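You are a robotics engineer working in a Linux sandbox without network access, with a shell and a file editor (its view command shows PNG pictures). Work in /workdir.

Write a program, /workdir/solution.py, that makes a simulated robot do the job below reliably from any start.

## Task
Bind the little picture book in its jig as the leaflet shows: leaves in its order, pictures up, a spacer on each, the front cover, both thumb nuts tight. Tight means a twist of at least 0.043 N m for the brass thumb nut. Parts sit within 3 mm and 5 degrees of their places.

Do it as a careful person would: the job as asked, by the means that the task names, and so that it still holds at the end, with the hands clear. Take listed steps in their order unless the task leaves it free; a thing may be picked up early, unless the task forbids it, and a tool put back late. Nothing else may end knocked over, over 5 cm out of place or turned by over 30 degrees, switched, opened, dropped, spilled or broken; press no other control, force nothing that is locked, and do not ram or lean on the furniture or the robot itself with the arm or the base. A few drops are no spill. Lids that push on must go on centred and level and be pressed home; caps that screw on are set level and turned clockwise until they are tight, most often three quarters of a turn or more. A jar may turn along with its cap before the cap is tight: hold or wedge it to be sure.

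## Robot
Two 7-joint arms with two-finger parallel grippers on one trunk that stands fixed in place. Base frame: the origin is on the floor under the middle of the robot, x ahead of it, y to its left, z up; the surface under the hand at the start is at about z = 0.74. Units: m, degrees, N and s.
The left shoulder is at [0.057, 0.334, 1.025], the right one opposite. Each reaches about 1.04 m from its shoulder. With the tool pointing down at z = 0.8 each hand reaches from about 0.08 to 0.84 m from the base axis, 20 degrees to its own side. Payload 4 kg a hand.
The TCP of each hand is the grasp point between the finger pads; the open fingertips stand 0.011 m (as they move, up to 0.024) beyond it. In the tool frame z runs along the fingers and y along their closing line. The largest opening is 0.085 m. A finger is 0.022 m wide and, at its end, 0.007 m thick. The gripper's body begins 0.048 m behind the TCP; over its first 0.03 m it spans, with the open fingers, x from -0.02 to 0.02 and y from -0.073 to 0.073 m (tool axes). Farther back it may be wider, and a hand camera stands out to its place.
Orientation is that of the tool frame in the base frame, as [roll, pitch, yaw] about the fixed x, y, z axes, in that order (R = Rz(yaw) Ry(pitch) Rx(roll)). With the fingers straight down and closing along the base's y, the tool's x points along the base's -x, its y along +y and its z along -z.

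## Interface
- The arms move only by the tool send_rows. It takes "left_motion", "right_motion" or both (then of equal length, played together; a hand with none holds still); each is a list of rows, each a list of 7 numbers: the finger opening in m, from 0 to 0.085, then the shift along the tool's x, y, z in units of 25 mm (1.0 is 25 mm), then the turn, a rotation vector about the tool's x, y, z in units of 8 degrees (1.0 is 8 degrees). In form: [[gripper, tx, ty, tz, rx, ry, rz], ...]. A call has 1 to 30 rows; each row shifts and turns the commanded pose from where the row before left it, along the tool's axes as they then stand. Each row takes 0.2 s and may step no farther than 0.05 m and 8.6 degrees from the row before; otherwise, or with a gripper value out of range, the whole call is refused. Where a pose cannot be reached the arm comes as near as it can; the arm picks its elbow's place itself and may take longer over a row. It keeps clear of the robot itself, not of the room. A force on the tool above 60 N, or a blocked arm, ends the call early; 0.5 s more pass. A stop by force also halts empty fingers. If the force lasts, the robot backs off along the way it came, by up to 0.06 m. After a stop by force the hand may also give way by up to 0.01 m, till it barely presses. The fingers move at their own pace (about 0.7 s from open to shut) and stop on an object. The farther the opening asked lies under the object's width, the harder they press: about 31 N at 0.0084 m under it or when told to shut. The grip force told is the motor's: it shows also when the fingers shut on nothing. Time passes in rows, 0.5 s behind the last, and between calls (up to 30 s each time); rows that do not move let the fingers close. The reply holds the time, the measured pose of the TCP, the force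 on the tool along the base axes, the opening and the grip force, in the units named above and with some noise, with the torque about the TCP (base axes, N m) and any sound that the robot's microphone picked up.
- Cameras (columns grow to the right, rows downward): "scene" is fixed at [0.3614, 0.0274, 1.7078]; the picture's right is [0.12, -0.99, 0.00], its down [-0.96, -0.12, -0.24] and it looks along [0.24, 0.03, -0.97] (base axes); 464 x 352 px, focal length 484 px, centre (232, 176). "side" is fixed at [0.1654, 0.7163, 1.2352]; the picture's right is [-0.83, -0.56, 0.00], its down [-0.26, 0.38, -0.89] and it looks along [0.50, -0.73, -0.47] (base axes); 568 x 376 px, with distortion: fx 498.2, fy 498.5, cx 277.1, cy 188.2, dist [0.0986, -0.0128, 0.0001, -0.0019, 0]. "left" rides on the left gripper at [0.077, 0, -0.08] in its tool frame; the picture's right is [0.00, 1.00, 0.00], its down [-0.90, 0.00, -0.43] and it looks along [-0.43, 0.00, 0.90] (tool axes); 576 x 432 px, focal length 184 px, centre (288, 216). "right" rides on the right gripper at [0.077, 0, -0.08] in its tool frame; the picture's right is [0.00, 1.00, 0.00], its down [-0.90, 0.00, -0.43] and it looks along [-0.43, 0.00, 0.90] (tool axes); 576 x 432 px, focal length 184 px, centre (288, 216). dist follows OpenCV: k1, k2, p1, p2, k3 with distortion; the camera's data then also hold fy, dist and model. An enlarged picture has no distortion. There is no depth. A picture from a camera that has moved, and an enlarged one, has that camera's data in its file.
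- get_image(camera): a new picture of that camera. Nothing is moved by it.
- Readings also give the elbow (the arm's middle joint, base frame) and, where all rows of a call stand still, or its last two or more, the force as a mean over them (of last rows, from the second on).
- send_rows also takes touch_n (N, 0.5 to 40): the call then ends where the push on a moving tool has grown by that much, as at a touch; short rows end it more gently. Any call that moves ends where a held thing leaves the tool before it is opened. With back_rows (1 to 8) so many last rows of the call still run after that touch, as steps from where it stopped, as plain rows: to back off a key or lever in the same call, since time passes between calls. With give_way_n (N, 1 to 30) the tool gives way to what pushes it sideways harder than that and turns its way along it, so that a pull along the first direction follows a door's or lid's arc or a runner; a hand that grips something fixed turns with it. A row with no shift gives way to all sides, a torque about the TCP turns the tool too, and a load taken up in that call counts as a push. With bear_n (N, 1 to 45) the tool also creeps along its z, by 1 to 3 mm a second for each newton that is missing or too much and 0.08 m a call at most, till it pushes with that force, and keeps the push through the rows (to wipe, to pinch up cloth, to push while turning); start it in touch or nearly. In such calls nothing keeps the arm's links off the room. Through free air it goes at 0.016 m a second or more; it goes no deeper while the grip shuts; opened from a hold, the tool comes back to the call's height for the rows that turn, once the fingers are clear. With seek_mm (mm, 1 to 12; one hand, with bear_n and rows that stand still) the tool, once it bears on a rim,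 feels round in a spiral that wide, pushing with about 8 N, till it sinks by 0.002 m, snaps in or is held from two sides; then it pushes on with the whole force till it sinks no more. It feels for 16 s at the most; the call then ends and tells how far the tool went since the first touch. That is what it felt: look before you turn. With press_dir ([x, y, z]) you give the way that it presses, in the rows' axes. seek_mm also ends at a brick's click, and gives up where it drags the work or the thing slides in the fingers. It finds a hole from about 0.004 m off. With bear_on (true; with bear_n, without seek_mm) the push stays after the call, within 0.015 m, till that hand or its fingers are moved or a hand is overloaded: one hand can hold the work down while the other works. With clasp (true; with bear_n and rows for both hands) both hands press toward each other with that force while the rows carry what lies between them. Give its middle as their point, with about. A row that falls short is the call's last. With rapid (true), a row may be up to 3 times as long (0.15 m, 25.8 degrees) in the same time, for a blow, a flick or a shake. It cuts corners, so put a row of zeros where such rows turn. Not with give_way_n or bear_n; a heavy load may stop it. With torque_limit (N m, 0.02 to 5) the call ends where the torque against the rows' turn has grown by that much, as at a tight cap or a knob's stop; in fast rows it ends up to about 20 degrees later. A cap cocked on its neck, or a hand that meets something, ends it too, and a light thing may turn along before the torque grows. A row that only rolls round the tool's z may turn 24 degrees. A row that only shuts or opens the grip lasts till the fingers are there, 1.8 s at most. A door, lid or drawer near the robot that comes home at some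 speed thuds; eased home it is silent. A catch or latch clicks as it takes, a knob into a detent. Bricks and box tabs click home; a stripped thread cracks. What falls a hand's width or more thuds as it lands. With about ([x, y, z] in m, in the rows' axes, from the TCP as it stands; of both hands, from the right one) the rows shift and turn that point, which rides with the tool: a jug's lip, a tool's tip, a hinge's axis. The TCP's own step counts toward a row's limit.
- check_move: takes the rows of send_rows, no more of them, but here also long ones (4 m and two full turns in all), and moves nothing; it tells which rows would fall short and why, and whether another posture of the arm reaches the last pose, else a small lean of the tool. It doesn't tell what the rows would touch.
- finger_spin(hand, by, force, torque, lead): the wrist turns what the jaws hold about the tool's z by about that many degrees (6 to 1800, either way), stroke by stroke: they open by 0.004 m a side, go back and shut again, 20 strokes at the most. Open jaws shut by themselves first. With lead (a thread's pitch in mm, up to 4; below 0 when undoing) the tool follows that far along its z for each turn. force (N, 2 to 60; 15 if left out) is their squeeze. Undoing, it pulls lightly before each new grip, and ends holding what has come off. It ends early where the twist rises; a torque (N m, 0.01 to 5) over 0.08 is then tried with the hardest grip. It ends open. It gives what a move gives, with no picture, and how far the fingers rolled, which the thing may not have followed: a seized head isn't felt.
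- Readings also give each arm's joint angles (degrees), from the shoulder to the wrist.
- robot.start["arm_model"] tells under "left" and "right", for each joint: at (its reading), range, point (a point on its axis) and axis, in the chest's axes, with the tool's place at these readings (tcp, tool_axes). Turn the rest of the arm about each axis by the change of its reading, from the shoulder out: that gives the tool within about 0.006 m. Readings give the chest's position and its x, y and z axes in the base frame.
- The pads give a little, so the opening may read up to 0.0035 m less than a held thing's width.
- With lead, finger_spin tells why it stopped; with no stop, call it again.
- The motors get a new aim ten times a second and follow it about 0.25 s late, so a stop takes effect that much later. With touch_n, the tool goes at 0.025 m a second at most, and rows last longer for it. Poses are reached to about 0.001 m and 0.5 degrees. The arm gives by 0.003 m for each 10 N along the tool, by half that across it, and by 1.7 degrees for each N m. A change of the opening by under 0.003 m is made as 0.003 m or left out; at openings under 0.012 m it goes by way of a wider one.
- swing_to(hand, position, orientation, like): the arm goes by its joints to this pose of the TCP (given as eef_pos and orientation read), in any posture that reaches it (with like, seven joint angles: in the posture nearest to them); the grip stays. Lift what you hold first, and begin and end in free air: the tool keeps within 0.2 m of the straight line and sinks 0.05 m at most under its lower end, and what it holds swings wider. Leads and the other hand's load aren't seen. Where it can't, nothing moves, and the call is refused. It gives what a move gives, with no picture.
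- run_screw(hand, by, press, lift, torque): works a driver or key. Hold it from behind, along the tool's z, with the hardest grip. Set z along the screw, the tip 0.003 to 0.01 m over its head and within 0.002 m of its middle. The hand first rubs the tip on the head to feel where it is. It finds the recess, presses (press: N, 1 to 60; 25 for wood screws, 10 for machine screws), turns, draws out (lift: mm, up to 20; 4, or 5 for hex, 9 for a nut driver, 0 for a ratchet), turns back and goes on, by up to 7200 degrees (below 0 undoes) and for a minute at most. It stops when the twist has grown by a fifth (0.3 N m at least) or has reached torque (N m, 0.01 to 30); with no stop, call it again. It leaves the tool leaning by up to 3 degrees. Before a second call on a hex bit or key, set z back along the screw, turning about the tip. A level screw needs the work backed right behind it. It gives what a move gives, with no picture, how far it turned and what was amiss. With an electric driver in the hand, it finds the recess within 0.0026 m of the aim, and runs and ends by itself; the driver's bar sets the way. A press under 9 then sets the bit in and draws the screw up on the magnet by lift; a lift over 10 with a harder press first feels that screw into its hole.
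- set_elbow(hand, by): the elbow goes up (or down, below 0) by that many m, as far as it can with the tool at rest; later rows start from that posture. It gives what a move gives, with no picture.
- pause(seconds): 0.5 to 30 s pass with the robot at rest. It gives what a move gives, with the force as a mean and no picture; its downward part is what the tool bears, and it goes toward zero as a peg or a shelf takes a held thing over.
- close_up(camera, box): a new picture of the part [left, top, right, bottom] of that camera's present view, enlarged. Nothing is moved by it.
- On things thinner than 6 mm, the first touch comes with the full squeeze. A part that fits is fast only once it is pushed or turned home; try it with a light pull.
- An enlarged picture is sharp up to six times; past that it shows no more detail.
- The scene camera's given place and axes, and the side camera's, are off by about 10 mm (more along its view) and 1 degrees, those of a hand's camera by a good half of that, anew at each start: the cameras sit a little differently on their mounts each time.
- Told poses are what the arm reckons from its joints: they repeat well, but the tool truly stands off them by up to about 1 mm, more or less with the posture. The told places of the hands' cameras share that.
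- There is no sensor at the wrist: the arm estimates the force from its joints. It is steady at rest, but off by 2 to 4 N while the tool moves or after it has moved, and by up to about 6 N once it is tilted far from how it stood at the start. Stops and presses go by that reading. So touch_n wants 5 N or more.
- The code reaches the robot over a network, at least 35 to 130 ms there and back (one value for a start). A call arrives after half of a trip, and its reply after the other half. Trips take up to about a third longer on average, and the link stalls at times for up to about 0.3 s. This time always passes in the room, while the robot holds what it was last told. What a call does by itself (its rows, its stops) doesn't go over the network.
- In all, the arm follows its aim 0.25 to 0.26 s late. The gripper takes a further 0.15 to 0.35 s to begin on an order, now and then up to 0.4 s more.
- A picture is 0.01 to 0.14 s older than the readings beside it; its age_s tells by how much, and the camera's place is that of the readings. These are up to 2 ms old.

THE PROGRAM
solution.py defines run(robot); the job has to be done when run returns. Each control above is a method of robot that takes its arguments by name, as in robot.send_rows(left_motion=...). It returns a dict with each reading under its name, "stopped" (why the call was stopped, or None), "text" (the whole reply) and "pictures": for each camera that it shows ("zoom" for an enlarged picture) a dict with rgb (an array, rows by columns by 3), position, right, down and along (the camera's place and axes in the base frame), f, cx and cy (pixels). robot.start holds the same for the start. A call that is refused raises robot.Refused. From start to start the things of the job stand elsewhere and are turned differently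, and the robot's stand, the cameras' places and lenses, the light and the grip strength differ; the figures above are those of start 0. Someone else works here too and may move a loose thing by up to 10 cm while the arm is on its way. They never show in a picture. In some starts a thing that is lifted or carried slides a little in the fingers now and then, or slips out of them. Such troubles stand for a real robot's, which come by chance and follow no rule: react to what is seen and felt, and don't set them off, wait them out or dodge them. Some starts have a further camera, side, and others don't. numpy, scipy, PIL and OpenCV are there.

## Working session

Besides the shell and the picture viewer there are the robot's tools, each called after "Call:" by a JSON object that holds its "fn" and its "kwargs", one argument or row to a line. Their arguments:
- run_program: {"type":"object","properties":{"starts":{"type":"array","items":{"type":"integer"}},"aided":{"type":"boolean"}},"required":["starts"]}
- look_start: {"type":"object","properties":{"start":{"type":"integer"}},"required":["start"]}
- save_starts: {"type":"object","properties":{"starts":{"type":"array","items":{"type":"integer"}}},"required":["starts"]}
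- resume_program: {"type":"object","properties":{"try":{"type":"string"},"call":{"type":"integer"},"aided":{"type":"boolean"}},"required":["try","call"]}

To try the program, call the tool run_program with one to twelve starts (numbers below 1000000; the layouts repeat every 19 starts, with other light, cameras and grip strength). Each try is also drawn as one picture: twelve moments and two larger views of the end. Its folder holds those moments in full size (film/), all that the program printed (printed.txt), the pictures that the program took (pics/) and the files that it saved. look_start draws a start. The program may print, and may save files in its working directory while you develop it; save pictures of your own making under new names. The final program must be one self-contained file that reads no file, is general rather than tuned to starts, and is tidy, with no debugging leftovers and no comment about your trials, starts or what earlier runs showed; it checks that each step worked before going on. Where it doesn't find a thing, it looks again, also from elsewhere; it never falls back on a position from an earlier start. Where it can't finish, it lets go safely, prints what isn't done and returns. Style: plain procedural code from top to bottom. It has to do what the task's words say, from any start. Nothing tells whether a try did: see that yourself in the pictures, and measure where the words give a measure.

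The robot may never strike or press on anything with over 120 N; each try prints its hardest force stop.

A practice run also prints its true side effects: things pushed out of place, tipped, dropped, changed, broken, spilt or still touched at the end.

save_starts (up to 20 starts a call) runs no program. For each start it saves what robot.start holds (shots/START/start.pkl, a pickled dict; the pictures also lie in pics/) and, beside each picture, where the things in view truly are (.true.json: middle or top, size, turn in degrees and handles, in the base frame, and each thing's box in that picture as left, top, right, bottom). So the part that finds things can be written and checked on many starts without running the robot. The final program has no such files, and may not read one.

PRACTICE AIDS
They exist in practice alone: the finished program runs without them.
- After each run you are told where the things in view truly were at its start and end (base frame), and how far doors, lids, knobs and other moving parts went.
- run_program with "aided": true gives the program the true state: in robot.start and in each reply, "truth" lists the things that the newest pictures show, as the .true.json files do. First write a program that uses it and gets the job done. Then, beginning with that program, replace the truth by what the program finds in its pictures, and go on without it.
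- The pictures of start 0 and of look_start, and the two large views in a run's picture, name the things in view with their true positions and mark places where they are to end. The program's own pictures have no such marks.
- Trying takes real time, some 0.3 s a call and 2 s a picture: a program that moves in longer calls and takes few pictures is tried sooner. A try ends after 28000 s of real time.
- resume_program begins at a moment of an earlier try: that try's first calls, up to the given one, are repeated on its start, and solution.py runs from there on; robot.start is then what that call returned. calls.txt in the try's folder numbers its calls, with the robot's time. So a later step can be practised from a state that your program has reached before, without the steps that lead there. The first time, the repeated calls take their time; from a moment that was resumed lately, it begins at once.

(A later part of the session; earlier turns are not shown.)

```bash
cd /workdir && wc src/p3.py && sed -n 1,420p src/p3.py
```

```text
  700  4168 30687 src/p3.py


def survey():
    """Find the jig and the parts, read the leaflet and calibrate both cameras; gives the order of the leaves."""
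    S.jig = search("jig")[0]
    S.leaflet = leaflet_behind(S.jig)
    order = read_leaflet()
    for hand in HANDS:
        visit(hand, pose(downward(MID_HEADING[hand]), (0.55, middle("jig", S.jig)[1] + 0.12 * SIDE[hand], TABLE + 0.24)))
        leaves = [(kind, T) for kind in LEAVES for T in spot(hand, kind)] or [("blue", search("blue")[0])]
        calibrate(hand, *min(leaves, key=lambda leaf: norm(middle(*leaf) - S.shoulder[hand])))
    S.jig = level(search("jig")[0])
    S.known = {kind: spot("right", kind) for kind in LEAVES + ("cover",)}
    S.known["spacer"] = spot("right", "spacer", 4)
    S.known["nut"] = spot("right", "nut", 2)
    S.rests = [(SPACER_REST if kind == "spacer" else LEAF_REST, level(shift(z=REST - T[2, 3]) @ T))
               for kind in S.known for T in S.known[kind] if kind != "nut"]
    orient_jig()
    return order


# ---------------------------------------------------------------- holding things

def way_up(T):
    """The steepest direction that runs along the finger pads of a hand in this pose."""
    return (0, 0, 1) - T[2, 1] * T[:3, 1]


def take(hand, kind, T, grip, width):
    """Lower the open fingers around a part, shut them on it and lift it."""
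    above = pose(p=0.014 * way_up(T @ grip))
    if creep(hand, inv(above) @ steer(hand, above @ T @ grip, 0.008)) > 0.0015:
        follow(hand, [shift(z=0.6 * (fingertip(width) - fingertip(opening(hand))) * MM) @ tool(hand)])
    tips = fingertips(tool(hand), width)
    if apply(inv(T), tips)[:, 2].min() / MM > bounds(kind)[1, 2] - (6 if kind == "nut" else 0):
        raise Setback(f"the fingers cannot get down beside the {NAMES[kind]}")
    set_jaw(hand, width - 0.004)
    held = inv(tool(hand)) @ T
    held[1, 3] = inv(grip)[1, 3]
    S.held = SimpleNamespace(hand=hand, kind=kind, pose=held, width=width)
    if not gripping():
        raise Setback(f"the fingers missed the {NAMES[kind]}")
    move(hand, shift(z=0.02) @ S.aim[hand], 0.008)
    S.misses = 0


def gripping():
    return S.held is not None and -0.002 < opening(S.held.hand) - S.held.width < 0.003


def in_hand():
    """Where the held part is now."""
    hand, kind = S.held.hand, S.held.kind
    if not gripping():
        raise Setback(f"the {NAMES[kind]} has left the fingers")
    view = look(hand, corners(kind, tool(hand) @ S.held.pose, 12))
    view.blockers += posts()
    guess = view.tool @ S.held.pose
    if kind == "nut":
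        result = fit(kind, guess, (3, 3, 0.01, 0.1, 0.1, 0.1), [view], (4, 2.5, 1.5, 0.8, 0.6))
    else:
        result = fit(kind, guess, (4, 1, 3, 3, 6, 2), [view], (4, 2.5, 1.5, 0.8, 0.6))
        if result.quality < 0.75:
            wider = fit(kind, guess, (10, 2, 6, 10, 20, 3), [view], (12, 9, 6, 4, 2.5, 1.5, 0.8, 0.6))
            result = max(result, wider, key=lambda result: result.quality)
    if result.quality < 0.5:
        raise Setback(f"the {NAMES[kind]} cannot be made out in the fingers")
    S.held.pose = inv(view.tool) @ result.pose
    return result.pose


def release(hand):
    set_jaw(hand, opening(hand) + 0.01)
    S.held = None
    move(hand, raised(hand, S.aim[hand], CLEAR + 0.005), 0.01)


def put_back():
    """Lay the held part down where it came from, as level as the arm can."""
    hand, kind = S.held.hand, S.held.kind
    turns = {"nut": range(0, 360, 30), "spacer": (0, 180)}.get(kind, [0])
    options = []
    for turn, tip in product(turns, range(-40, 41, 5)):
        goal = S.home @ pose(rot("z", turn)) @ inv(S.held.pose) @ pose(rot("y", tip))
        goal = pose(p=middle(kind, S.home) - middle(kind, goal @ S.held.pose)) @ goal
        goal = shift(z=S.home[2, 3] - corners(kind, goal @ S.held.pose)[:, 2].min()) @ goal
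        options.append((strain(hand, [goal]) + 3 * abs(tip), goal))
    goal = min(options, key=lambda option: option[0])[1]
    travel(hand, shift(z=0.015) @ goal)
    creep(hand, shift(z=-0.0005) @ goal)
    release(hand)


def let_go():
    """After a setback: put down what is still held, open the fingers and lift them clear."""
    for hand in HANDS:
        try:
            if gripping() and S.held.hand == hand:
                put_back()
        except Setback as trouble:
            print(f"Setback: {trouble}")
        if S.held and S.held.hand == hand:
            S.last_seen, S.held = middle(S.held.kind, tool(hand) @ S.held.pose), None
        if fingertips(tool(hand), opening(hand))[:, 2].min() < CLEAR:
            set_jaw(hand, max(S.jaw[hand], opening(hand) + 0.006 * (S.reading[hand + "_gripper_force"] > 3)))
            follow(hand, path(hand, S.aim[hand], drawn_in(hand, raised(hand, S.aim[hand], CLEAR + 0.005)), 0.01))


def regroup(trouble):
    """Report a setback, let go and give both arms a fresh posture."""
    print(f"Setback: {trouble}")
    let_go()
    for hand in HANDS:
        try:
            park(hand)
        except Setback as further:
            print(f"Setback: {further}")
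        unfold(hand)


def next_part(kind):
    """The place where the next part of a kind was seen at the start, if it was."""
    S.home = S.known[kind].pop(0) if S.known[kind] else None
    S.last_seen = None if S.home is None else middle(kind, S.home)
    return S.home


def find_part(kind, taken=()):
    """Find a part that is not where it was thought to be, passing over those that still wait or are in place."""
    others = [middle(kind, T) for T in (*S.known[kind], *taken)]

    def wanted(T):
        return all(norm((middle(kind, T) - other)[:2]) > 0.012 for other in others)

    try:
        found = search(kind, S.last_seen, wanted, len(others) + 1)
    except Setback:
        if not S.known[kind]:
            raise
        return next_part(kind)
    if S.last_seen is not None:
        found.sort(key=lambda T: norm(middle(kind, T) - S.last_seen))
    T = examine(kind, found[0])
    S.home, S.last_seen = level(T) if S.home is None else S.home, middle(kind, T)
    return T


# ---------------------------------------------------------------- leaves, spacers and the cover

def flat_grip(kind, x, heading, lean):
    """The tool's pose in the frame of a flat part that it holds across its width."""
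    angle = np.radians(abs(lean)) + 1e-6
    depth = 2.5 + 0.4 * PAD * np.sin(angle)
    height = depth + bounds(kind)[1, 2] / 2
    behind = -height * np.tan(angle)
    ahead = min(height / np.tan(angle), 2 * PAD / np.cos(angle) + behind)
    way = 1 if lean >= 0 else -1
    corner = np.array([-way * (ahead + behind) / 2, 0, -depth])
    tcp = corner - downward(0, lean) @ (-way * PAD, 0, fingertip(2 * HALF * MM))
    return pose(rot("z", heading), (x * MM, 0, 0)) @ pose(downward(0, lean), tcp * MM)


def plan_flat(kind, T):
    """The hand and grip that reach both the part and the posts, as upright as can be.

    Where the jig is far off, the part is threaded with a slight tilt, which its holes allow.
    """
    starts = [T, end_for_end(kind, T)] if kind == "spacer" else [T]
    for tilt in (0, 3, 5, 7):
        options = []
        for start, heading, lean in product(starts, (0, 180), range(-12, 31, 2)):
            grip = flat_grip(kind, 0 if kind == "spacer" else -24, heading, lean)
            for hand, way in product(HANDS, (-1, 1)):
                end = S.jig @ pose(rot("x", way * tilt))
                stops = [shift(z=z) @ P @ grip for P in (end, start) for z in (0.045, 0)]
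                options.append((strain(hand, stops) + abs(lean) * (1 if lean > 0 else 2), hand, start, grip))
        if ranked(options):
            return ranked(options)[0][1:]
    raise Setback(f"the {NAMES[kind]} is out of reach")


def on_rest(T):
    return slant(T) < 2.5 and abs(T[2, 3] - REST) < 0.003


def pick_flat(kind, T):
    hand, T, grip = plan_flat(kind, T)
    use(hand)
    S.jaw[hand] = 2 * HALF * MM + GAP
    travel(hand, shift(z=0.045) @ T @ grip)
    result = fit(kind, T, (10, 10, 5, 1, 1, 8), [look(hand, corners(kind, T, 14))])
    if result.quality < 0.6:
        raise Setback(f"the {NAMES[kind]} is not where it was")
    take(hand, kind, result.pose, grip, 2 * HALF * MM)
    in_hand()


def thread_flat(layer):
    """Lower the held part over the posts and let it drop onto the stack; gives where it then lies."""
    hand, kind = S.held.hand, S.held.kind

    def over(height, x=0.0, y=0.0):
        for tilt in sorted(range(-9, 10), key=abs):
            part = S.jig @ pose(rot("x", tilt), np.array([x, y, POST_TOP + abs(tilt) / 3]) * MM)
            goal = part @ inv(S.held.pose)
            if stretch(hand, goal) < REACH and -goal[2, 2] > np.cos(np.radians(40)):
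                return shift(z=height * MM) @ goal
        raise Setback(f"the {NAMES[kind]} has turned too far in the fingers")

    def threaded():
        holes = apply(inv(S.jig) @ in_hand(), grid([0], (-HOLE_Y, HOLE_Y), [0]) * MM) / MM
        return holes[:, 2].max() < POST_TOP - 2 and norm(holes[:, :2] - [[0, -HOLE_Y], [0, HOLE_Y]], axis=1).max() < 2.5

    for x, y in ((0, 0), (0, 0), (0.7, 0), (-0.7, 0), (0, 0.7), (0, -0.7)):
        for back in (0, 30, -30):
            travel(hand, over(9, back))
            if measure_jig(hand, (in_hand(), *(bounds(kind) + [[-1.5], [1.5]]))):
                break
        else:
            raise Setback("the jig is not where it was")
        aim = steer(hand, over(2.5, x, y), 0.0065)
        drop = apply(inv(S.jig), fingertips(tool(hand), opening(hand)))[:, 2].min() - (layer + 1) * MM
        creep(hand, shift(z=-min(drop, (POST_TOP + 2 - layer) * MM)) @ aim)
        if threaded():
            break
    else:
        raise Setback(f"the {NAMES[kind]} does not go on the posts")
    release(hand)
    S.last_seen = middle(kind, S.jig)
    S.height = max(S.height, layer + bounds(kind)[1, 2])
    return in_stack(hand, kind, layer) if measure_jig(hand) else None


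def in_stack(hand, kind, layer):
    """The pose of a part if it is seen to lie flat in its place in the stack, else None."""
    place = S.jig @ shift(z=layer * MM)
    view = look(hand, corners(kind, place, 12))
    view.blockers += posts()
    result = fit(kind, place, (2, 2, 8, 5, 5, 3), [view])
    return result.pose if result.quality > 0.65 and seated(kind, result.pose, layer) else None


def like_jig(kind, T):
    """Of the two poses of a part whose ends look alike, the one that points the jig's way."""
    return end_for_end(kind, T) if kind in ("spacer", "back") and T[:3, 0] @ S.jig[:3, 0] < 0 else T


def seated(kind, T, layer):
    off = (corners(kind, inv(S.jig) @ like_jig(kind, T)) - corners(kind, shift(z=layer * MM))) / MM
    return abs(off[:, 2]).max() < 2 and norm(off.mean(0)[:2]) < 2.8 and norm(off[:, :2], axis=1).max() < 5


def add_flat(kind, layer):
    """Bring one flat part into the stack, whatever befalls it on the way."""
    T = next_part(kind)
    for _ in range(16):
        try:
            T = recover_flat(kind, layer) if T is None else T
            if seated(kind, T, layer):
                S.top = (kind, layer)
                return
            pick_flat(kind, T)
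            T = thread_flat(layer)
        except Setback as trouble:
            regroup(trouble)
            T = None
    raise Setback(f"the {NAMES[kind]} could not be put in its place")


# ---------------------------------------------------------------- setting things right

def relief(layer):
    """A height map, in cells of 1 mm, of the rests, the waiting parts, the jig and the book."""
    boxes = [(S.jig, (JIG[0], -JIG[2], JIG_FOOT), (JIG[1], JIG[2], -1)),
             (S.jig, (FAR, -HALF, 0), (NEAR, HALF, layer)),
             (S.jig, (FAR, -HALF, 0), (STEP - 2, HALF, LEAF * np.ceil(layer / LEAF))), *posts()]
    boxes += [(T, *bounds(kind)) for kind in S.known for T in S.known[kind]]
    for rest, T in S.rests:
        boxes += [(T, *ridge) for ridge in rest[1:]]
        boxes += [(pose(T[:3, :3], (T + beside)[:3, 3] / 2), *rest[0]) for other, beside in S.rests
                  if other == rest and norm((beside - T)[:3, 3]) < 0.09]
    heights = np.full((2000, 2000), TABLE, np.float32)
    solids = [apply(T, grid(*zip(np.subtract(low, (1.5, 1.5, 0)), np.add(high, (1.5, 1.5, 0))))* MM) for T, low, high in boxes]
    for points in sorted(solids, key=lambda points: points[:, 2].max()):
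        cv2.fillConvexPoly(heights, cv2.convexHull(cells(points)), float(points[:, 2].max()))
    return heights


def cells(points):
    return np.int32(np.rint(points[..., :2] / MM + (0, 1000)))


def clearance(heights, points):
    where = cells(points)
    return (points[..., 2] - heights[where[..., 1], where[..., 0]]).min(-1)


def underside(width):
    """Points on the fingertips, and on the rest of the hand, that can meet something as it takes this width."""
    half, tip, across = width / MM / 2, fingertip(width), np.linspace(-PAD, PAD, 5)
    tips = np.vstack([grid(across, (half + 1, half + 4, half + 7), [tip]),
                      grid(across, [half + 7 + GAP / MM / 2], [fingertip(width + GAP)])])
    body = np.vstack([grid((-8, 0, 8), (half + 17, half + 24), [tip - 18]),
                      grid(range(-20, 21, 8), np.arange(half + 4, half + 38, 8), [tip - 38]),
                      grid(range(-40, 33, 8), range(4, 45, 8), [-47]), grid(range(-56, 101, 8), (4, 12, 20), [-60])])
    return [np.vstack([points, points * (1, -1, 1)]) * MM for points in (tips, body)]


def pinches(kind, T, hold, half, heights):
    """Ways to pinch a fallen part at a place on its top face, as (flaw, grip, width).

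    The fingers sink as far as the things around let them; the more of its edges they cover, the better.
    """
    low, high = bounds(kind)
    rims = block_edges(low[0], high[0] if kind in ("spacer", "cover") else STEP, HALF, high[2], high[2], np.zeros(3))
    rims = np.array([rim[:, :3] for rim in (rims[2:] if half == HALF else rims[:2])]) * MM
    for roll in range(-20, 21, 5):
        width = (2 * half * np.cos(np.radians(roll)) + high[2] * np.sin(np.radians(abs(roll)))) * MM
        tips, body = underside(width)
        for heading, lean in product((0, 180), range(-30, 31, 5)):
            G = T @ hold @ pose(rot("x", roll) @ downward(heading, lean)) @ shift(z=-fingertip(width) * MM)
            enough = high[2] + 2.5 + half * np.sin(np.radians(abs(roll)))
            sinks = -np.arange(-14, enough, 0.5)[:, None] * MM * way_up(G)
            free = np.cumprod(clearance(heights, apply(G, tips) + sinks[:, None]) > -0.0003).sum()
            G = pose(p=sinks[free - 1]) @ G
            if not free or -G[2, 2] < 0.8 or clearance(heights, apply(G, body)) < 0.002:
                continue
            x, _, z = np.moveaxis(apply(inv(G) @ T, rims) / MM, -1, 0)
            covered = ((abs(x) < PAD) * np.clip(fingertip(width) - z - 0.7, 0, 3.5)).sum(1).min()
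            if covered > 2:
                yield 400 / covered + abs(roll) + abs(lean) / 4, inv(T) @ G, width


def plan_pinches(kind, T, heights):
    """The best hand, grip and width for each place where a fallen part can be pinched, best first."""
    top = bounds(kind)[1, 2] * MM
    if kind == "spacer":
        holds = [(shift(x * MM, 0, top), HALF) for x in (-10, 0, 10)]
        holds += [(pose(rot("z", 90), (0, y * MM, top)), SPACER_HALF) for y in range(-28, 29, 7)]
    else:
        holds = [(shift(x * MM, 0, top), HALF) for x in range(-99, -14, 7)]
    homes = [S.home, end_for_end(kind, S.home)] if kind == "spacer" else [S.home]
    choices = []
    for hold, half in holds:
        options = []
        for (flaw, grip, width), hand in product(pinches(kind, T, hold, half, heights), HANDS):
            there = strain(hand, [shift(z=z) @ T @ grip for z in (0.03, 0)])
            back = min(50, *(strain(hand, [home @ grip]) for home in homes))
            overhang = middle(kind, inv(grip))[0] / MM
            options.append((flaw + there + back + max(overhang / 8, -overhang / 3), hand, grip, width))
        choices += ranked(options)[:1]
    return [choice[1:] for choice in ranked(choices)]


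def fetch_home(kind, T, hand, grip, width):
    use(hand)
    S.jaw[hand] = width + GAP
    travel(hand, pose(p=0.035 * way_up(T @ grip)) @ T @ grip, max(CLEAR, corners(kind, T)[:, 2].max() + 0.01))
    take(hand, kind, T, grip, width)
    in_hand()
    put_back()


def coax(kind, T, heights):
    """Slide a fallen part a little way toward free room, with the shut fingers on its face."""
    low, high = bounds(kind)
    around = apply(T, grid(np.arange(low[0] - 12, high[0] + 13, 3), np.arange(-HALF - 12, HALF + 13, 3), [0]) * MM)
    way = min((rot("z", angle) @ (0.015, 0, 0) for angle in range(0, 360, 30)),
              key=lambda way: np.maximum(0, -clearance(heights, (around + way)[:, None])).sum())
    options = []
    for hand, heading, lean in product(HANDS, range(-90, 91, 15), range(0, 31, 6)):
        G = pose(downward(heading, lean), middle(kind, T)) @ shift(PAD * (lean > 0) * MM, 0, -fingertip(0) * MM)
        room = min(0.002, clearance(heights, apply(G, np.vstack(underside(0)))))
        options.append((strain(hand, [G]) + lean - 10 * room / MM, hand, G))
    if not ranked(options):
        raise Setback(f"the {NAMES[kind]} is out of reach")
    _, hand, G = ranked(options)[0]
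    use(hand)
    S.jaw[hand] = 0.0
    travel(hand, shift(z=0.015) @ G, max(CLEAR, corners(kind, T)[:, 2].max() + 0.01))
    creep(hand, shift(z=-0.01) @ G, 0.002)
    follow(hand, path(hand, S.aim[hand], pose(p=way) @ S.aim[hand], 0.0015), bear_n=5)
    move(hand, raised(hand, S.aim[hand], CLEAR + 0.02))


def recover_flat(kind, layer):
    """Find a part that has gone astray and make ready for a new try; gives where the part then lies."""
    find_jig()
    T = in_stack(visit(*vantage(middle(kind, S.jig))), kind, layer)
    T = find_part(kind) if T is None else T
    if seated(kind, T, layer):
        return T
    S.misses += 1
    if S.misses > 1 or not on_rest(T):
        heights = relief(layer)
        if S.misses % 3 == 0 or not plan_pinches(kind, T, heights):
            coax(kind, T, heights)
            T = find_part(kind)
        choices = plan_pinches(kind, T, heights)
        if not choices:
            raise Setback(f"there is no room for the fingers beside the {NAMES[kind]}")
        fetch_home(kind, T, *choices[min(len(choices) - 1, 2 * (S.misses % 3 == 2))])
        T = S.home
    square_book()
    return T


def fit_top(hand):
    """Fit the part that lies on top of the book."""
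    kind, layer = S.top
    place = S.jig @ shift(z=layer * MM)
    view = look(hand, corners(kind, place, 16))
    nuts = [(post_tip(y), (-NUT_R, -NUT_R, -7), (NUT_R, NUT_R, NUT_H)) for y in (-HOLE_Y, HOLE_Y)]
    view.blockers += nuts if kind == "cover" else posts()
    return fit(kind, place, (6, 6, 8, 5, 5, 8), [view])


def reseat_book(T):
    """Take the whole book by its sides, set it square in the jig and slide it off the fence that it rides on."""
    downhill = np.clip(T[:2, 2] * 0.06, -0.002, 0.002)
```

```bash
cd /workdir && sed -n 420,700p src/p3.py
```

```text
    downhill = np.clip(T[:2, 2] * 0.06, -0.002, 0.002)
    T = pose(rot("z", yaw_of(T)), (*T[:2, 3], S.jig[2, 3] + 0.001))
    options = []
    for hand, heading, lean in product(HANDS, (0, 180), range(-12, 31, 2)):
        grip = flat_grip("cover", (FAR + NEAR) / 2, heading, lean)
        stops = [shift(z=z) @ P @ grip for P in (T, S.jig) for z in (0.035, 0)]
        options.append((strain(hand, stops) + abs(lean), hand, grip))
    _, hand, grip = min(options, key=lambda option: option[0])
    use(hand)
    S.jaw[hand] = 0.07
    travel(hand, shift(z=0.035) @ T @ grip)
    creep(hand, T @ grip)
    set_jaw(hand, 0.052)
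    move(hand, shift(z=0.004) @ S.aim[hand], 0.003)
    creep(hand, shift(z=-0.0055) @ steer(hand, shift(z=0.005) @ S.jig @ grip, 0.002), 0.001)
    follow(hand, [shift(*downhill * share) @ S.aim[hand] for share in (0.5, 1)])
    release(hand)


def square_book():
    """See to it that the book lies flat between the jig's fences; tells whether it does."""
    kind, layer = S.top
    for tries_left in range(5, -1, -1):
        find_jig()
        centre = middle(kind, S.jig)
        hand = visit(*vantage(centre))
        top = fit_top(hand)
        found = [top.pose] if top.quality > 0.55 else [
            T for T in spot(hand, kind, 4) if norm((middle(kind, T) - centre)[:2]) < 0.06]
        if not found or seated(kind, found[0], layer):
            return bool(found)
        if tries_left:
            reseat_book(like_jig(kind, found[0]))
    return False


# ---------------------------------------------------------------- thumb nuts

def nut_grip(heading, lean):
    """The tool's pose in the frame of an upright nut, with the fingertips just above its lower rim."""
    corner = np.array([0.24 * lean - PAD, 0, 2.5])
    tcp = corner - downward(0, lean) @ (-PAD, 0, fingertip(2 * NUT_R * MM))
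    return pose(rot("z", heading)) @ pose(downward(0, lean), tcp * MM)


def plan_nut(y, T=None):
    """The hand, heading and lean for turning a nut on this post, and the headings for picking it up at T."""
    for leans in ([0], range(6, 28, 3)):
        options = []
        for lean, hand in product(leans, HANDS):
            sweep = (-STROKE / 2, 0, STROKE / 2) if lean else (-65, 0, 65)
            cost, heading = min((strain(hand, [shift(z=z) @ post_tip(y) @ nut_grip(heading + turn, lean)
                                               for turn in sweep for z in (0.014, -0.008)]), heading)
                                for heading in range(-90, 91, 10))
            picks = [(0, heading)] if T is None else sorted(
                (strain(hand, [shift(z=z) @ T @ nut_grip(pick, lean) for z in (0.035, 0)]), pick)
                for pick in range(-135, 136, 45))
            reachable = [pick for effort, pick in picks if np.isfinite(effort)]
            options.append((cost + picks[0][0] / 4 + lean, hand, heading, lean, reachable))
        if ranked(options):
            return ranked(options)[0][1:]
    raise Setback("a thumb nut or its post is out of reach")


def stroke(hand, nut, degrees):
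    """Turn the hand clockwise about the nut's axis."""
    steps = np.linspace(0, degrees, int(np.ceil(abs(degrees) / 6)) + 1)[1:]
    start = inv(nut) @ S.aim[hand]
    stopped = follow(hand, [nut @ pose(rot("z", -step)) @ start for step in steps])
    if stopped and "left the tool" not in stopped:
        raise Setback(f"the {hand} hand was stopped: {stopped}")


def spin(hand, degrees):
    """Let the wrist turn the nut, then wind back; gives how far it got if the nut held it back."""
    before = S.reading[hand + "_joint angles"][6]
    S.reading = reply = S.robot.finger_spin(hand=hand, by=degrees, force=20, torque=TIGHT, lead=PITCH)
    S.aim[hand] = tool(hand)
    set_jaw(hand, 0.024)
    back = SIDE[hand] * (before - S.reading[hand + "_joint angles"][6])
    follow(hand, [S.aim[hand] @ pose(rot("z", step)) for step in np.linspace(0, back, int(abs(back) / 8) + 2)[1:]])
    return reply["fingers rolled"] if "twist" in (reply["stopped"] or "") else None


def pick_nut(hand, T, grip):
    use(hand)
    S.jaw[hand] = 0.026
    travel(hand, shift(z=0.035) @ T @ grip)
    result = fit("nut", T, (10, 10, 0.3, 0.1, 0.1, 0.1), [look(hand, corners("nut", T, 14))], (8, 6, 4, 2.5, 1.5, 0.8))
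    if result.quality < 0.6:
        raise Setback("the thumb nut is not where it was")
    if S.home is None or T[2, 3] < TABLE + 0.002:
        S.home = result.pose
    take(hand, "nut", result.pose, grip, 2 * NUT_R * MM)
    in_hand()


def set_nut(hand, y, heading):
    """Set the held nut level on a post; gives where it then is.

    Its rim is first touched on the post's tip: once it has gone on, it sits clearly lower than that.
    """
    def sight(height):
        travel(hand, pose(p=rot("z", heading) @ (-0.012, 0, 0.014)) @ post_tip(y) @ turn @ inv(S.held.pose))
        if not measure_jig(hand, (in_hand(), *bounds("nut"))):
            raise Setback("the jig is not where it was")
        if norm((S.held.pose - as_picked)[:3, 3]) > 0.002:
            raise Setback("the thumb nut has slid in the fingers")
        return find_tip(hand, pose(p=(*post_tip(y)[:2, 3], height)))

    def lower(tip, aside, above):
        goal = shift(z=above) @ tip @ pose(p=rot("z", heading) @ (*aside, 0) * MM) @ turn @ inv(S.held.pose)
        creep(hand, shift(z=-above - 0.006) @ steer(hand, goal, 0.006), 0.001)
        if not gripping():
            raise Setback("the thumb nut has left the fingers")
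        return pose(p=(tool(hand) @ S.held.pose)[:3, 3])

    as_picked = S.held.pose
    turn = pose(rot("z", heading - heading_of(hand, S.aim[hand]) + yaw_of(S.aim[hand] @ as_picked)))
    for aside in ((0, 0), (0, 0), (0.8, 0), (-0.8, 0), (0, 0.8), (0, -0.8)):
        height = post_tip(y)[2, 3]
        rim = lower(sight(height), (0, 4.4), 0.003)[2, 3]
        if abs(rim - height) > 0.0028:
            continue
        nut = lower(sight(rim), aside, 0.0015)
        if nut[2, 3] < rim - 0.0012:
            return nut
        touching, cover = S.aim[hand], fit_top(hand).pose
        move(hand, shift(z=0.006) @ touching, 0.003)
        if norm((fit_top(hand).pose - cover)[:3, 3]) > 0.003:     # the book came up too, so the nut had gone on
            creep(hand, touching, 0.001)
            return nut
    raise Setback("the thumb nut does not go on the post")


def start_nut(y, T, tries):
    """Pick up a nut, set it on a post and give it its first turn."""
    hand, heading, lean, picks = plan_nut(y, T)
    pick_nut(hand, T, nut_grip(picks[tries % len(picks)], lean))
    nut = set_nut(hand, y, heading + STROKE / 2)
    S.held = None
    S.aim[hand] = shift(z=-0.0005) @ S.aim[hand]
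    stroke(hand, nut, STROKE)
    release(hand)


def nut_on_post(hand, nut, heading):
    """Measure a nut on its post from both ends of a stroke, with the hand open; None if it is not there."""
    views = []
    for turn in (-STROKE / 2, STROKE / 2):
        stroke(hand, nut, heading_of(hand, S.aim[hand]) - heading - turn)
        views.append(look(hand, corners("nut", nut, 10)))
    result = fit("nut", nut, (2, 2, 3, 0.1, 0.1, 0.1), views, (4, 2.5, 1.5, 0.8, 0.6))
    return pose(p=result.pose[:3, 3]) if result.quality > 0.45 else None


def nut_gap(hand, nut, heading):
    """Where a nut that has to be on its post is, and how far above the cover in mm."""
    nut = nut_on_post(hand, nut, heading)
    if nut is None:
        raise Setback("the thumb nut is not on its post")
    return nut, (nut[2, 3] - S.jig[2, 3]) / MM - STACK - COVER


def spin_tight(hand, heading, nut):
    """Run a nut down with an upright hand, till the wrist twice in a row feels that it is tight."""
    felt = False
    for _ in range(10):
        nut, gap = nut_gap(hand, nut, heading)
        if felt and gap > SEATED:
            raise Setback("the thumb nut jams above the cover")
        nut = shift(z=-min(0.5, gap) * MM) @ nut
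        stroke(hand, nut, STROKE / 2)
        move(hand, nut @ nut_grip(heading, 0))
        rolled = spin(hand, 90 if felt else 720)
        if felt and rolled is not None and rolled < 45:
            return
        felt = rolled is not None
    raise Setback("the thumb nut does not get tight")


def stroke_tight(hand, heading, lean, nut):
    """Run a nut down with a leaning hand.

    Its wrist cannot tell the nut's twist from the post's, so it turns on past the end of the thread.
    There the pads slip on the knurl, which takes more twist than the job asks.
    """
    advance = PITCH * STROKE / 360
    nut, gap = nut_gap(hand, nut, heading)
    to_go = min(gap + 1, THREAD - advance) + 0.6 * PITCH
    for _ in range(8):
        low = shift(z=-min(1, gap) * MM) @ nut
        for count in range(min(6, int(np.ceil(to_go / advance)))):
            stroke(hand, nut, heading_of(hand, S.aim[hand]) - heading - STROKE / 2)
            move(hand, shift(z=-np.clip(gap - 1, 0, count * advance) * MM) @ low @ nut_grip(heading + STROKE / 2, lean))
            set_jaw(hand, 0.009)
            stroke(hand, nut, STROKE)
            to_go -= advance * (opening(hand) / MM > 2 * NUT_R - 1.5)
            set_jaw(hand, 0.024)
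        nut, gap = nut_gap(hand, nut, heading)
        if to_go <= 0 and gap < SEATED:
            return
        to_go = to_go if to_go > 0 else gap
    raise Setback("the thumb nut does not get tight")


def tighten_nut(y):
    """Run the nut on this post down tight; tells whether there is one."""
    hand, heading, lean, _ = plan_nut(y)
    nut = shift(z=-0.004) @ post_tip(y)
    use(hand)
    S.jaw[hand] = 0.026
    travel(hand, shift(z=0.022) @ nut @ nut_grip(heading - STROKE / 2, lean))
    nut = nut_on_post(hand, nut, heading)
    if nut is None:
        return False
    creep(hand, nut @ nut_grip(heading + STROKE / 2, lean))
    if lean:
        stroke_tight(hand, heading, lean, nut)
    else:
        spin_tight(hand, heading, nut)
    move(hand, raised(hand, S.aim[hand], CLEAR + 0.01), 0.01)
    return True


def add_nut(y, taken):
    """Screw a nut tight on one post, whatever befalls it on the way."""
    T = next_part("nut")
    if T is not None:
        T[2, 3] = TABLE
    for tries in range(12):
        try:
            square_book()
            if T is not None:
                start_nut(y, T, tries)
            if tighten_nut(y):
                return
            T = pose(p=find_part("nut", [post_tip(other) for other in taken])[:3, 3])
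        except Setback as trouble:
            regroup(trouble)
            T = None
    raise Setback("a thumb nut could not be screwed on")


# ---------------------------------------------------------------- the job

def prepare():
    for hand in reversed(HANDS):
        unfold(hand)
    for _ in range(3):
        try:
            return survey()
        except Setback as trouble:
            print(f"Setback: {trouble}")
    raise Setback("the work place could not be surveyed")


def run(robot):
    set_up(robot)
    left = ["the leaves and spacers", "the front cover", "the thumb nuts"]
    try:
        for count, colour in enumerate(prepare()):
            add_flat(colour, count * LEAF)
            add_flat("spacer", count * LEAF + STUB)
        left.pop(0)
        add_flat("cover", STACK)
        left.pop(0)
        add_nut(-HOLE_Y, [])
        add_nut(HOLE_Y, [-HOLE_Y])
        left = ["the book's seat in the jig"]
        if not square_book():
            raise Setback("it does not lie flat there")
        print("The book is bound and both thumb nuts are tight.")
    except (Setback, robot.Refused) as trouble:
        print(f"Not finished: {', '.join(left)} ({trouble}).")
        let_go()
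    for hand in HANDS:
        try:
            park(hand)
        except Setback as trouble:
            print(f"A hand is not parked: {trouble}")
```

```bash
cd /workdir && cat src/dbg.py; echo -------; cat src/drop.py; echo ------; cat off.py; cat mk.sh ed.py
```

```text
# ======== debugging tail
import pickle, time, os, builtins
np.set_printoptions(precision=2,suppress=True,linewidth=200)
def _show(W): return '(%.1f %.1f %.1f|%.1f %.1f %.1f)'%(*(W[:3,3]*1e3),*Rotation.from_matrix(W[:3,:3]).as_euler('xyz',degrees=True))
_lf=open('log.txt','w',buffering=1)
def log(*a): builtins.print('%6.1f #%d'%(S.reading['time_s'],S.robot._n if isinstance(S.robot._n,int) else 0),*a,file=_lf)
def print(*a): log('PRINT',*a); builtins.print('#%d'%S.robot._n,*[str(x)[:130] for x in a])
_fit=fit; _cnt=[0]; SAVE=True
def _draw(view,kind,r,txt):
    im=np.clip(view.image,0,255).astype(np.uint8)[:,:,::-1].copy()
    m=find_edges(view,r.pose,kind,.6*MM)
    if len(m):
        e=misfit(view,r.pose,m); uv=pixels(view,apply(inv(view.camera)@r.pose,m[:,:3]))
        for (u,v),x,g,sc in zip(uv,e,m[:,6],m[:,7]): cv2.circle(im,(int(u*16),int(v*16)),14,(0,255,0) if g and abs(x)<max(.4*MM,1/sc) else (0,0,255),-1,cv2.LINE_AA,4)
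    cv2.putText(im,txt,(4,425),0,.45,(0,255,255),1); return im
def _pack(view): return {**{k:v for k,v in vars(view).items() if k not in('image','raw')},'png':cv2.imencode('.jpg',np.clip(view.raw,0,255).astype(np.uint8),[1,97,cv2.IMWRITE_JPEG_SAMPLING_FACTOR,cv2.IMWRITE_JPEG_SAMPLING_FACTOR_444])[1],'gain':S.lens[view.hand].gain}
import sys
def fit(kind,guess,slack,views,*a,**k):
    r=_fit(kind,guess,slack,views,*a,**k); _cnt[0]+=1
    log('fit%03d'%_cnt[0],sys._getframe(1).f_code.co_name,kind,'q %.2f n %d'%(r.quality,len(r.edges)),_show(r.pose),'d',_show(inv(guess)@r.pose),*(['jig:',_show(inv(S.jig)@r.pose)] if hasattr(S,'jig') and norm((S.jig-r.pose)[:2,3])<.03 and kind!='jig' else []))
    if SAVE:
        os.makedirs('fits',exist_ok=True); cv2.imwrite('fits/%03d.jpg'%_cnt[0],_draw(views[-1],kind,r,'%s %.2f'%(kind,r.quality)))
        pickle.dump(([_pack(v) for v in views],kind,guess,slack,a,r.pose),open('fits/%03d.pkl'%_cnt[0],'wb'))
    return r
_look=look; _last=[None]; _cp=camera_pose
def camera_pose(p):
    _last[0]=p['rgb']; return _cp(p)
def look(hand,*a,**k):
    v=_look(hand,*a,**k); v.raw=_last[0]; v.hand=hand; v.n=S.robot._n
    if not a and SAVE: os.makedirs('fits',exist_ok=True); pickle.dump(_pack(v),open('fits/wide%03d.pkl'%v.n,'wb')); log('wide%03d'%v.n)
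    return v
def _sound():
    for k,v in S.reading.items():
        if ('sound' in k or 'hear' in k or 'micro' in k) and v: log('SOUND',k,v); builtins.print('#%d SOUND'%S.robot._n,v)
_follow=follow; VERB=True
def follow(hand,poses,**o):
    s=_follow(hand,poses,**o); r=S.reading; _sound()
    if VERB and poses: log('  mv',hand[0],len(poses),_show(tool(hand)),'err',(tool(hand)-poses[-1])[:3,3]*1e3,'F',r[hand+'_ft_force'],'w',r[hand+'_grip_width'],r[hand+'_gripper_force'],o or '',(s or '')[:90])
    return s
def truth(name=''):
    t=S.robot.get_image(camera='scene').get('truth') or []
    return [(x['name'],x['centre'],x['yaw'],x['tilt']) for x in t if name in x['name']]
def save_state(name='state'):
    pickle.dump({k:v for k,v in vars(S).items() if k not in('robot','reading')},open('%s.pkl'%name,'wb')); log('STATE',name)
def load_state(robot,path):
    vars(S).update(pickle.load(open('/workdir/runs/'+path+'.pkl','rb'))); S.robot=robot; S.reading=robot.start
    for h in HANDS: S.aim[h]=tool(h)
def side(p,r=.05,cam='side'):
    pic=S.robot.get_image(camera=cam); log('   TRUTH',[(x['name'][:10],x['centre'],x['yaw'],x['tilt']) for x in pic.get('truth') or [] if norm(np.subtract(x['centre'],p))<.075])
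    pic=pic['pictures'][cam]; q=apply(inv(camera_pose(pic)),p); u,v=pic['cx']+pic['f']*q[0]/q[2],pic['cy']+pic['f']*q[1]/q[2]; w=pic['f']*r/q[2]
    z=S.robot.close_up(camera=cam,box=[int(u-w*1.5),int(v-w),int(u+w*1.5),int(v+w)])['pictures']['zoom']
    _cnt[0]+=1; os.makedirs('fits',exist_ok=True); cv2.imwrite('fits/%03d_side.jpg'%_cnt[0],z['rgb'][:,:,::-1])
def _wrap(name,before=None,after=None):
    f=globals()[name]
    def g(*a,**k):
        if before: before(*a)
        r=f(*a,**k)
        if after: after(r,*a)
        return r
    globals()[name]=g
_step=[0]
def _st(*a): save_state('s%d'%_step[0]); log('STEP',*a); _step[0]+=1
_wrap('add_flat',_st); _wrap('add_nut',_st)
_wrap('let_go',lambda: save_state('e%d'%S.robot._n))
_wrap('plan_flat',None,lambda r,*a: log('PLAN',a[0],r[0],_show(r[2])))
_wrap('take',lambda h,k,T,g,w: log('TAKE',sys._getframe(2).f_code.co_name,k,h,_show(T),'grip',_show(g),'w %.1f'%(w*1e3)))
_wrap('coax',lambda k,T,h: log('COAX',k,_show(T)))
_wrap('reseat_book',lambda T: log('RESEAT',_show(inv(S.jig)@T)))
_wrap('plan_nut',None,lambda r,*a: log('PLAN nut',r))
_wrap('nut_on_post',lambda *a: None,lambda r,*a: log('NUT gap',None if r is None else '%.2f'%((r[2,3]-S.jig[2,3])/MM-22)))
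_sj=set_jaw
def set_jaw(hand,w):
    if 'fingers rolled' in S.reading: log('SPIN',S.reading['fingers rolled'],S.reading['strokes'],S.reading['stopped']); _sound()
    _sj(hand,w)
_wrap('find_tip',None,lambda r,*a: log('TIP',(r-a[1])[:3,3]*1e3,'z %.2f'%(a[1][2,3]*1e3)))
_wrap('creep',None,lambda r,*a: S.held and S.held.kind=='nut' and log('NUTZ',_show(tool(a[0])@S.held.pose)))
-------

# ---- harness: drop carried parts on purpose
import random
_f2=follow; _drop=SimpleNamespace(rng=None,left=0,wait=0)
def _arm(kind,*a):
    if _drop.rng is None: _drop.rng=random.Random(int(1e4*S.robot.start['right_eef_pos'][0])+SEED)
    k=kind if isinstance(kind,str) else 'nut'
    _drop.left=int(_drop.rng.random()<DROPS.get(k,DROPS.get('leaf',0) if k in LEAVES else 0))
    _drop.wait=_drop.rng.randint(1,16 if k not in('spacer','nut') else 11)
def _inside(*names):
    f=sys._getframe()
    while f:
        if f.f_code.co_name in names: return True
        f=f.f_back
def follow(hand,poses,**o):
    if S.held and S.held.hand==hand and _drop.left>0 and not o and gripping() and _inside('thread_flat','set_nut'):
        k=_drop.wait; _drop.wait-=len(poses)
        if _drop.wait<=0:
            _drop.left-=1
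            chain=[S.aim[hand]]+poses; rows=[]
            for i,(a,b) in enumerate(zip(chain,chain[1:])):
                d=inv(a)@b
                rows.append([float(v) for v in (S.jaw[hand]+(.009 if i>=k-3 else 0),*(d[:3,3]/.025),*(Rotation.from_matrix(d[:3,:3]).as_rotvec(degrees=True)/8))])
            S.reading=S.robot.send_rows(**{hand+'_motion':rows[:k+1]}); S.aim[hand]=tool(hand)
            S.jaw[hand]+=.009; _f2(hand,[S.aim[hand]]*2); S.jaw[hand]-=.009; _f2(hand,[S.aim[hand]]*2)
            log('DROPPED',S.held.kind,k,len(poses),_show(tool(hand)@S.held.pose))
            w={'nut':'nut','cover':'front'}.get(S.held.kind,S.held.kind)
            log('TRUTH',[t for t in truth(w) if 'pen' not in t[0] and 'tape' not in t[0] and 'rest' not in t[0]])
            return 'the held thing left the tool (harness)'
    return _f2(hand,poses,**o)
_wrap('add_flat',_arm); _wrap('add_nut',_arm)
SEED=1; DROPS={'leaf':1,'spacer':.6,'cover':1,'nut':.7}
------
# offline helpers: load the program's sources and replay saved views
import pickle, json, glob, sys, os
import numpy as np, cv2
from types import SimpleNamespace
exec(''.join(open('/workdir/src/%s.py'%n).read() for n in ('p1','p2','p3')))
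np.set_printoptions(precision=2,suppress=True,linewidth=200)
def show(W): return '(%.1f %.1f %.1f|%.1f %.1f %.1f)'%(*(W[:3,3]*1e3),*Rotation.from_matrix(W[:3,:3]).as_euler('xyz',degrees=True))
def unpack(v):
    v=dict(v); rgb=cv2.imdecode(v.pop('png'),1); view=SimpleNamespace(**v); view.raw=rgb
    view.image=cv2.GaussianBlur((rgb*view.gain).astype(np.float32),(0,0),0.7); return view
def loadfit(run,k):
    views,kind,guess,slack,a,res=pickle.load(open('/workdir/runs/%s/fits/%03d.pkl'%(run,k),'rb'))
    return [unpack(v) for v in views],kind,guess,slack,a,res
def loadwide(run,n): return unpack(pickle.load(open('/workdir/runs/%s/fits/wide%03d.pkl'%(run,n),'rb')))
def loadstate(path): vars(S).update(pickle.load(open('/workdir/runs/'+path+'.pkl','rb')))
def draw(view,kind,T,txt=''):
    im=np.clip(view.image,0,255).astype(np.uint8)[:,:,::-1].copy()
    m=find_edges(view,T,kind,.6*MM)
    if len(m):
        e=misfit(view,T,m); uv=pixels(view,apply(inv(view.camera)@T,m[:,:3]))
        for (u,v),x,g,sc in zip(uv,e,m[:,6],m[:,7]): cv2.circle(im,(int(u*16),int(v*16)),14,(0,255,0) if g and abs(x)<max(.4*MM,1/sc) else (0,0,255),-1,cv2.LINE_AA,4)
    cv2.putText(im,txt,(4,425),0,.45,(0,255,255),1); return im
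#!/bin/sh
cd /workdir; cat src/p1.py src/p2.py src/p3.py src/dbg.py $1 > solution.py; python3 -m pyflakes solution.py 2>/dev/null; python3 -c "import ast;ast.parse(open('solution.py').read())"
def sub(path,a,b,n=1):
    s=open(path).read(); assert s.count(a)>=1,(path,a); open(path,'w').write(s.replace(a,b,n))
def between(path,a,b,new):
    s=open(path).read(); i=s.index(a); j=s.index(b,i); open(path,'w').write(s[:i]+new+s[j:])
p1,p2,p3,dbg='src/p1.py','src/p2.py','src/p3.py','src/dbg.py'
```

```bash
cd /workdir && cp -r src src_v5 && grep -H "RESEAT" runs/03[3-5]*/log.txt | cut -c1-170; ls runs | tail -30; cat rec.py
```

```text
runs/035_start41/log.txt: 663.1 #561 RESEAT (0.6 -0.3 13.8|-2.8 -1.3 0.4)
runs/035_start41/log.txt: 685.6 #579 RESEAT (-0.3 -0.1 15.6|-0.9 -0.1 -0.2)
runs/035_start41/log.txt: 708.4 #597 RESEAT (-0.3 -0.1 15.1|-1.5 -0.4 -0.1)
runs/035_start41/log.txt: 731.2 #615 RESEAT (-0.2 0.7 13.4|-4.0 -0.6 0.1)
runs/035_start41/log.txt: 753.7 #633 RESEAT (0.3 1.0 13.5|-3.9 -0.7 0.3)
runs/035_start47/log.txt: 826.9 #715 RESEAT (-0.3 0.3 13.7|-0.8 -0.1 0.4)
runs/035_start47/log.txt: 865.9 #738 RESEAT (0.0 -0.5 12.2|-1.9 0.0 0.5)
runs/035_start48/log.txt: 408.6 #347 RESEAT (0.1 -0.4 5.2|-0.5 -0.5 -0.1)
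runs/035_start48/log.txt: 431.7 #365 RESEAT (0.7 -0.1 5.0|-1.0 -0.5 0.2)
runs/035_start48/log.txt: 453.7 #382 RESEAT (-0.9 0.7 4.3|-1.6 -0.1 -0.3)
runs/035_start48/log.txt: 476.4 #400 RESEAT (0.1 0.8 3.4|-2.3 -0.8 0.3)
runs/035_start48/log.txt: 498.8 #418 RESEAT (-1.3 0.8 4.8|-1.7 0.0 0.2)
runs/035_start52/log.txt: 463.7 #393 RESEAT (0.1 0.3 4.2|0.9 -0.4 2.1)
runs/035_start52/log.txt: 503.0 #416 RESEAT (0.4 -0.4 5.6|-0.4 0.5 0.0)
runs/035_start52/log.txt: 915.8 #737 RESEAT (-0.2 0.5 12.3|-1.8 -0.8 0.2)
runs/035_start52/log.txt:1329.4 #1097 RESEAT (1.1 7.2 20.6|-0.0 -1.2 3.6)
runs/035_start52/log.txt:1351.3 #1114 RESEAT (0.7 -0.4 18.3|-1.7 1.6 0.3)
runs/035_start53/log.txt: 441.3 #383 RESEAT (0.4 0.4 3.6|-1.8 0.1 0.4)
runs/035_start53/log.txt: 464.0 #400 RESEAT (0.7 1.0 6.1|-2.1 0.4 0.3)
runs/035_start53/log.txt: 486.5 #417 RESEAT (0.7 0.7 4.8|-2.2 0.7 0.3)
runs/035_start53/log.txt: 514.2 #434 RESEAT (-0.0 0.7 5.0|-1.2 0.3 0.4)
runs/035_start53/log.txt: 537.6 #452 RESEAT (0.3 0.7 3.6|-1.4 0.3 -0.0)
runs/035_start53/log.txt:1939.9 #1409 RESEAT (-0.9 1.2 17.8|-0.3 0.0 -1.9)
runs/035_start53/log.txt:1962.4 #1426 RESEAT (1.6 -1.0 18.0|-0.1 2.2 0.4)
runs/035_start55/log.txt: 550.0 #455 RESEAT (-0.0 -0.1 7.5|-2.1 -0.6 0.1)
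027_start21
028_start34
029_start34
030_start34
031_start34
032_start34
033_start20
033_start25
033_start26
033_start30
033_start31
033_start37
033_start39
033_start40
034_start27
034_start28
034_start32
034_start33
034_start35
034_start36
035_start41
035_start43
035_start44
035_start46
035_start47
035_start48
035_start52
035_start53
035_start54
035_start55
import sys,re
for d in sys.argv[1:]:
    print('\n==',d); last=None
    for l in open(d+'/log.txt'):
        w=l.split()
        if 'TAKE fetch_home' in l: print('\n     ',w[1],' '.join(w[5:]),end=' ')
        if 'COAX' in l or 'RESEAT' in l or ('TRUTH' in l and 'nut' in l): print('\n     ',' '.join(w[1:]).replace("'brass thumb nut', ",''),end=' ')
        if 'PRINT' in l: print('->','drop' if 'harness' in l else re.sub(r'the \w+ hand was stopped: stopped in row .*?: ','',l.split('PRINT')[1].strip().replace('Setback: ',''))[:48],end=' ')
        if 'STEP' in l: print('\n'+w[1],w[3],end=' ')
```

```bash
cd /workdir && awk '{n=substr($2,2)+0} n>=945 && n<=1075' runs/035_start46/log.txt | grep -v "fit.* \(spot\|measure_jig\)" | grep -A7 -B2 "TAKE" | cut -c1-200 | head -70; grep -h "fit.* measure_jig" runs/035_start46/log.txt | head -3
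```

```text
1156.0 #975   mv l 19 (541.7 32.8 825.5|179.3 0.0 176.7) err [ 0.11 -0.16 -0.38] F [2.4, -0.7, 0.6] w 0.028 0.0  
1156.8 #976   mv l 1 (541.5 33.1 798.7|179.1 -0.1 176.9) err [-0.09  0.14 -0.74] F [0.4, -0.4, 0.9] w 0.028 0.0  
1156.8 #976 TAKE fetch_home spacer left (527.6 34.5 739.6|0.2 -0.8 87.1) grip (0.0 -14.0 24.9|180.0 0.0 90.0) w 21.0
1157.6 #977   mv l 1 (541.5 32.9 785.9|179.1 -0.2 176.9) err [-0.1  -0.37 -0.55] F [0.6, 0.3, 1.2] w 0.028 0.0  
1158.8 #978   mv l 3 (541.2 33.6 777.6|179.1 -0.2 176.9) err [-0.4   0.33 -0.85] F [1.7, 0.4, 1.8] w 0.028 0.1  
1160.4 #979   mv l 5 (541.9 33.2 764.9|179.1 -0.2 176.9) err [-0.08  0.02 -0.31] F [1.0, -0.3, 1.6] w 0.028 0.1 {'touch_n': 6} 
1162.0 #980   mv l 2 (542.3 32.8 766.5|179.2 -0.1 176.9) err [ 0.33 -0.38  1.32] F [1.8, 0.5, 3.6] w 0.0168 0.1  
1162.0 #980 PRINT Setback: the fingers missed the spacer
1162.0 #980 STATE e980
1163.0 #981   mv l 2 (542.3 32.8 766.5|179.2 -0.1 176.9) err [ 0.3  -0.34  1.19] F [2.0, 0.5, 3.6] w 0.0168 0.1  
--
1262.1 #1056   mv l 5 (522.0 26.0 825.3|177.5 0.1 -3.8) err [-0.43 -0.01 -0.93] F [1.1, 0.2, -0.2] w 0.0285 0.0  
1262.9 #1057   mv l 1 (521.8 25.6 800.2|177.9 0.0 -3.9) err [-0.63 -0.41  0.26] F [0.1, -0.5, -0.2] w 0.0285 0.1  
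1262.9 #1057 TAKE fetch_home spacer left (522.3 23.6 739.6|0.0 2.3 86.2) grip (0.0 -0.0 25.4|-180.0 0.0 -90.0) w 21.0
1263.7 #1058   mv l 1 (521.8 25.2 786.8|177.9 0.0 -3.9) err [-0.57  0.04 -0.17] F [1.1, 0.1, 1.1] w 0.0285 0.0  
1264.9 #1059   mv l 3 (522.3 24.8 778.9|177.9 0.0 -3.9) err [-0.07 -0.36 -0.07] F [1.6, -0.3, 1.5] w 0.0285 0.0  
1266.5 #1060   mv l 5 (522.5 24.5 764.6|177.9 0.0 -3.9) err [ 0.1  -0.43 -0.46] F [0.9, 0.5, 1.6] w 0.0285 0.0 {'touch_n': 6} 
1268.4 #1061   mv l 2 (522.4 24.1 766.2|177.7 -0.3 -3.9) err [-0.01 -0.78  1.19] F [2.2, 1.0, 2.9] w 0.0173 0.5  
1268.4 #1061 PRINT Setback: the fingers missed the spacer
1268.4 #1061 STATE e1061
1269.4 #1062   mv l 2 (522.3 24.1 766.2|177.7 -0.3 -3.8) err [-0.11 -0.71  1.07] F [2.2, 1.1, 2.5] w 0.0173 0.3  
 119.6 #110 fit073 measure_jig jig q 1.00 n 238 (610.2 37.1 762.0|-0.0 0.0 90.1) d (0.7 -0.5 0.2|-0.0 0.0 -0.2)
 153.5 #134 fit076 measure_jig jig q 1.00 n 238 (609.9 37.1 761.8|-0.0 -0.0 90.1) d (0.0 0.3 -0.1|-0.0 -0.0 -0.0)
 183.5 #160 fit085 measure_jig jig q 1.00 n 238 (610.0 37.1 762.0|0.0 0.0 90.1) d (-0.0 -0.1 0.2|0.0 0.0 0.0)
```

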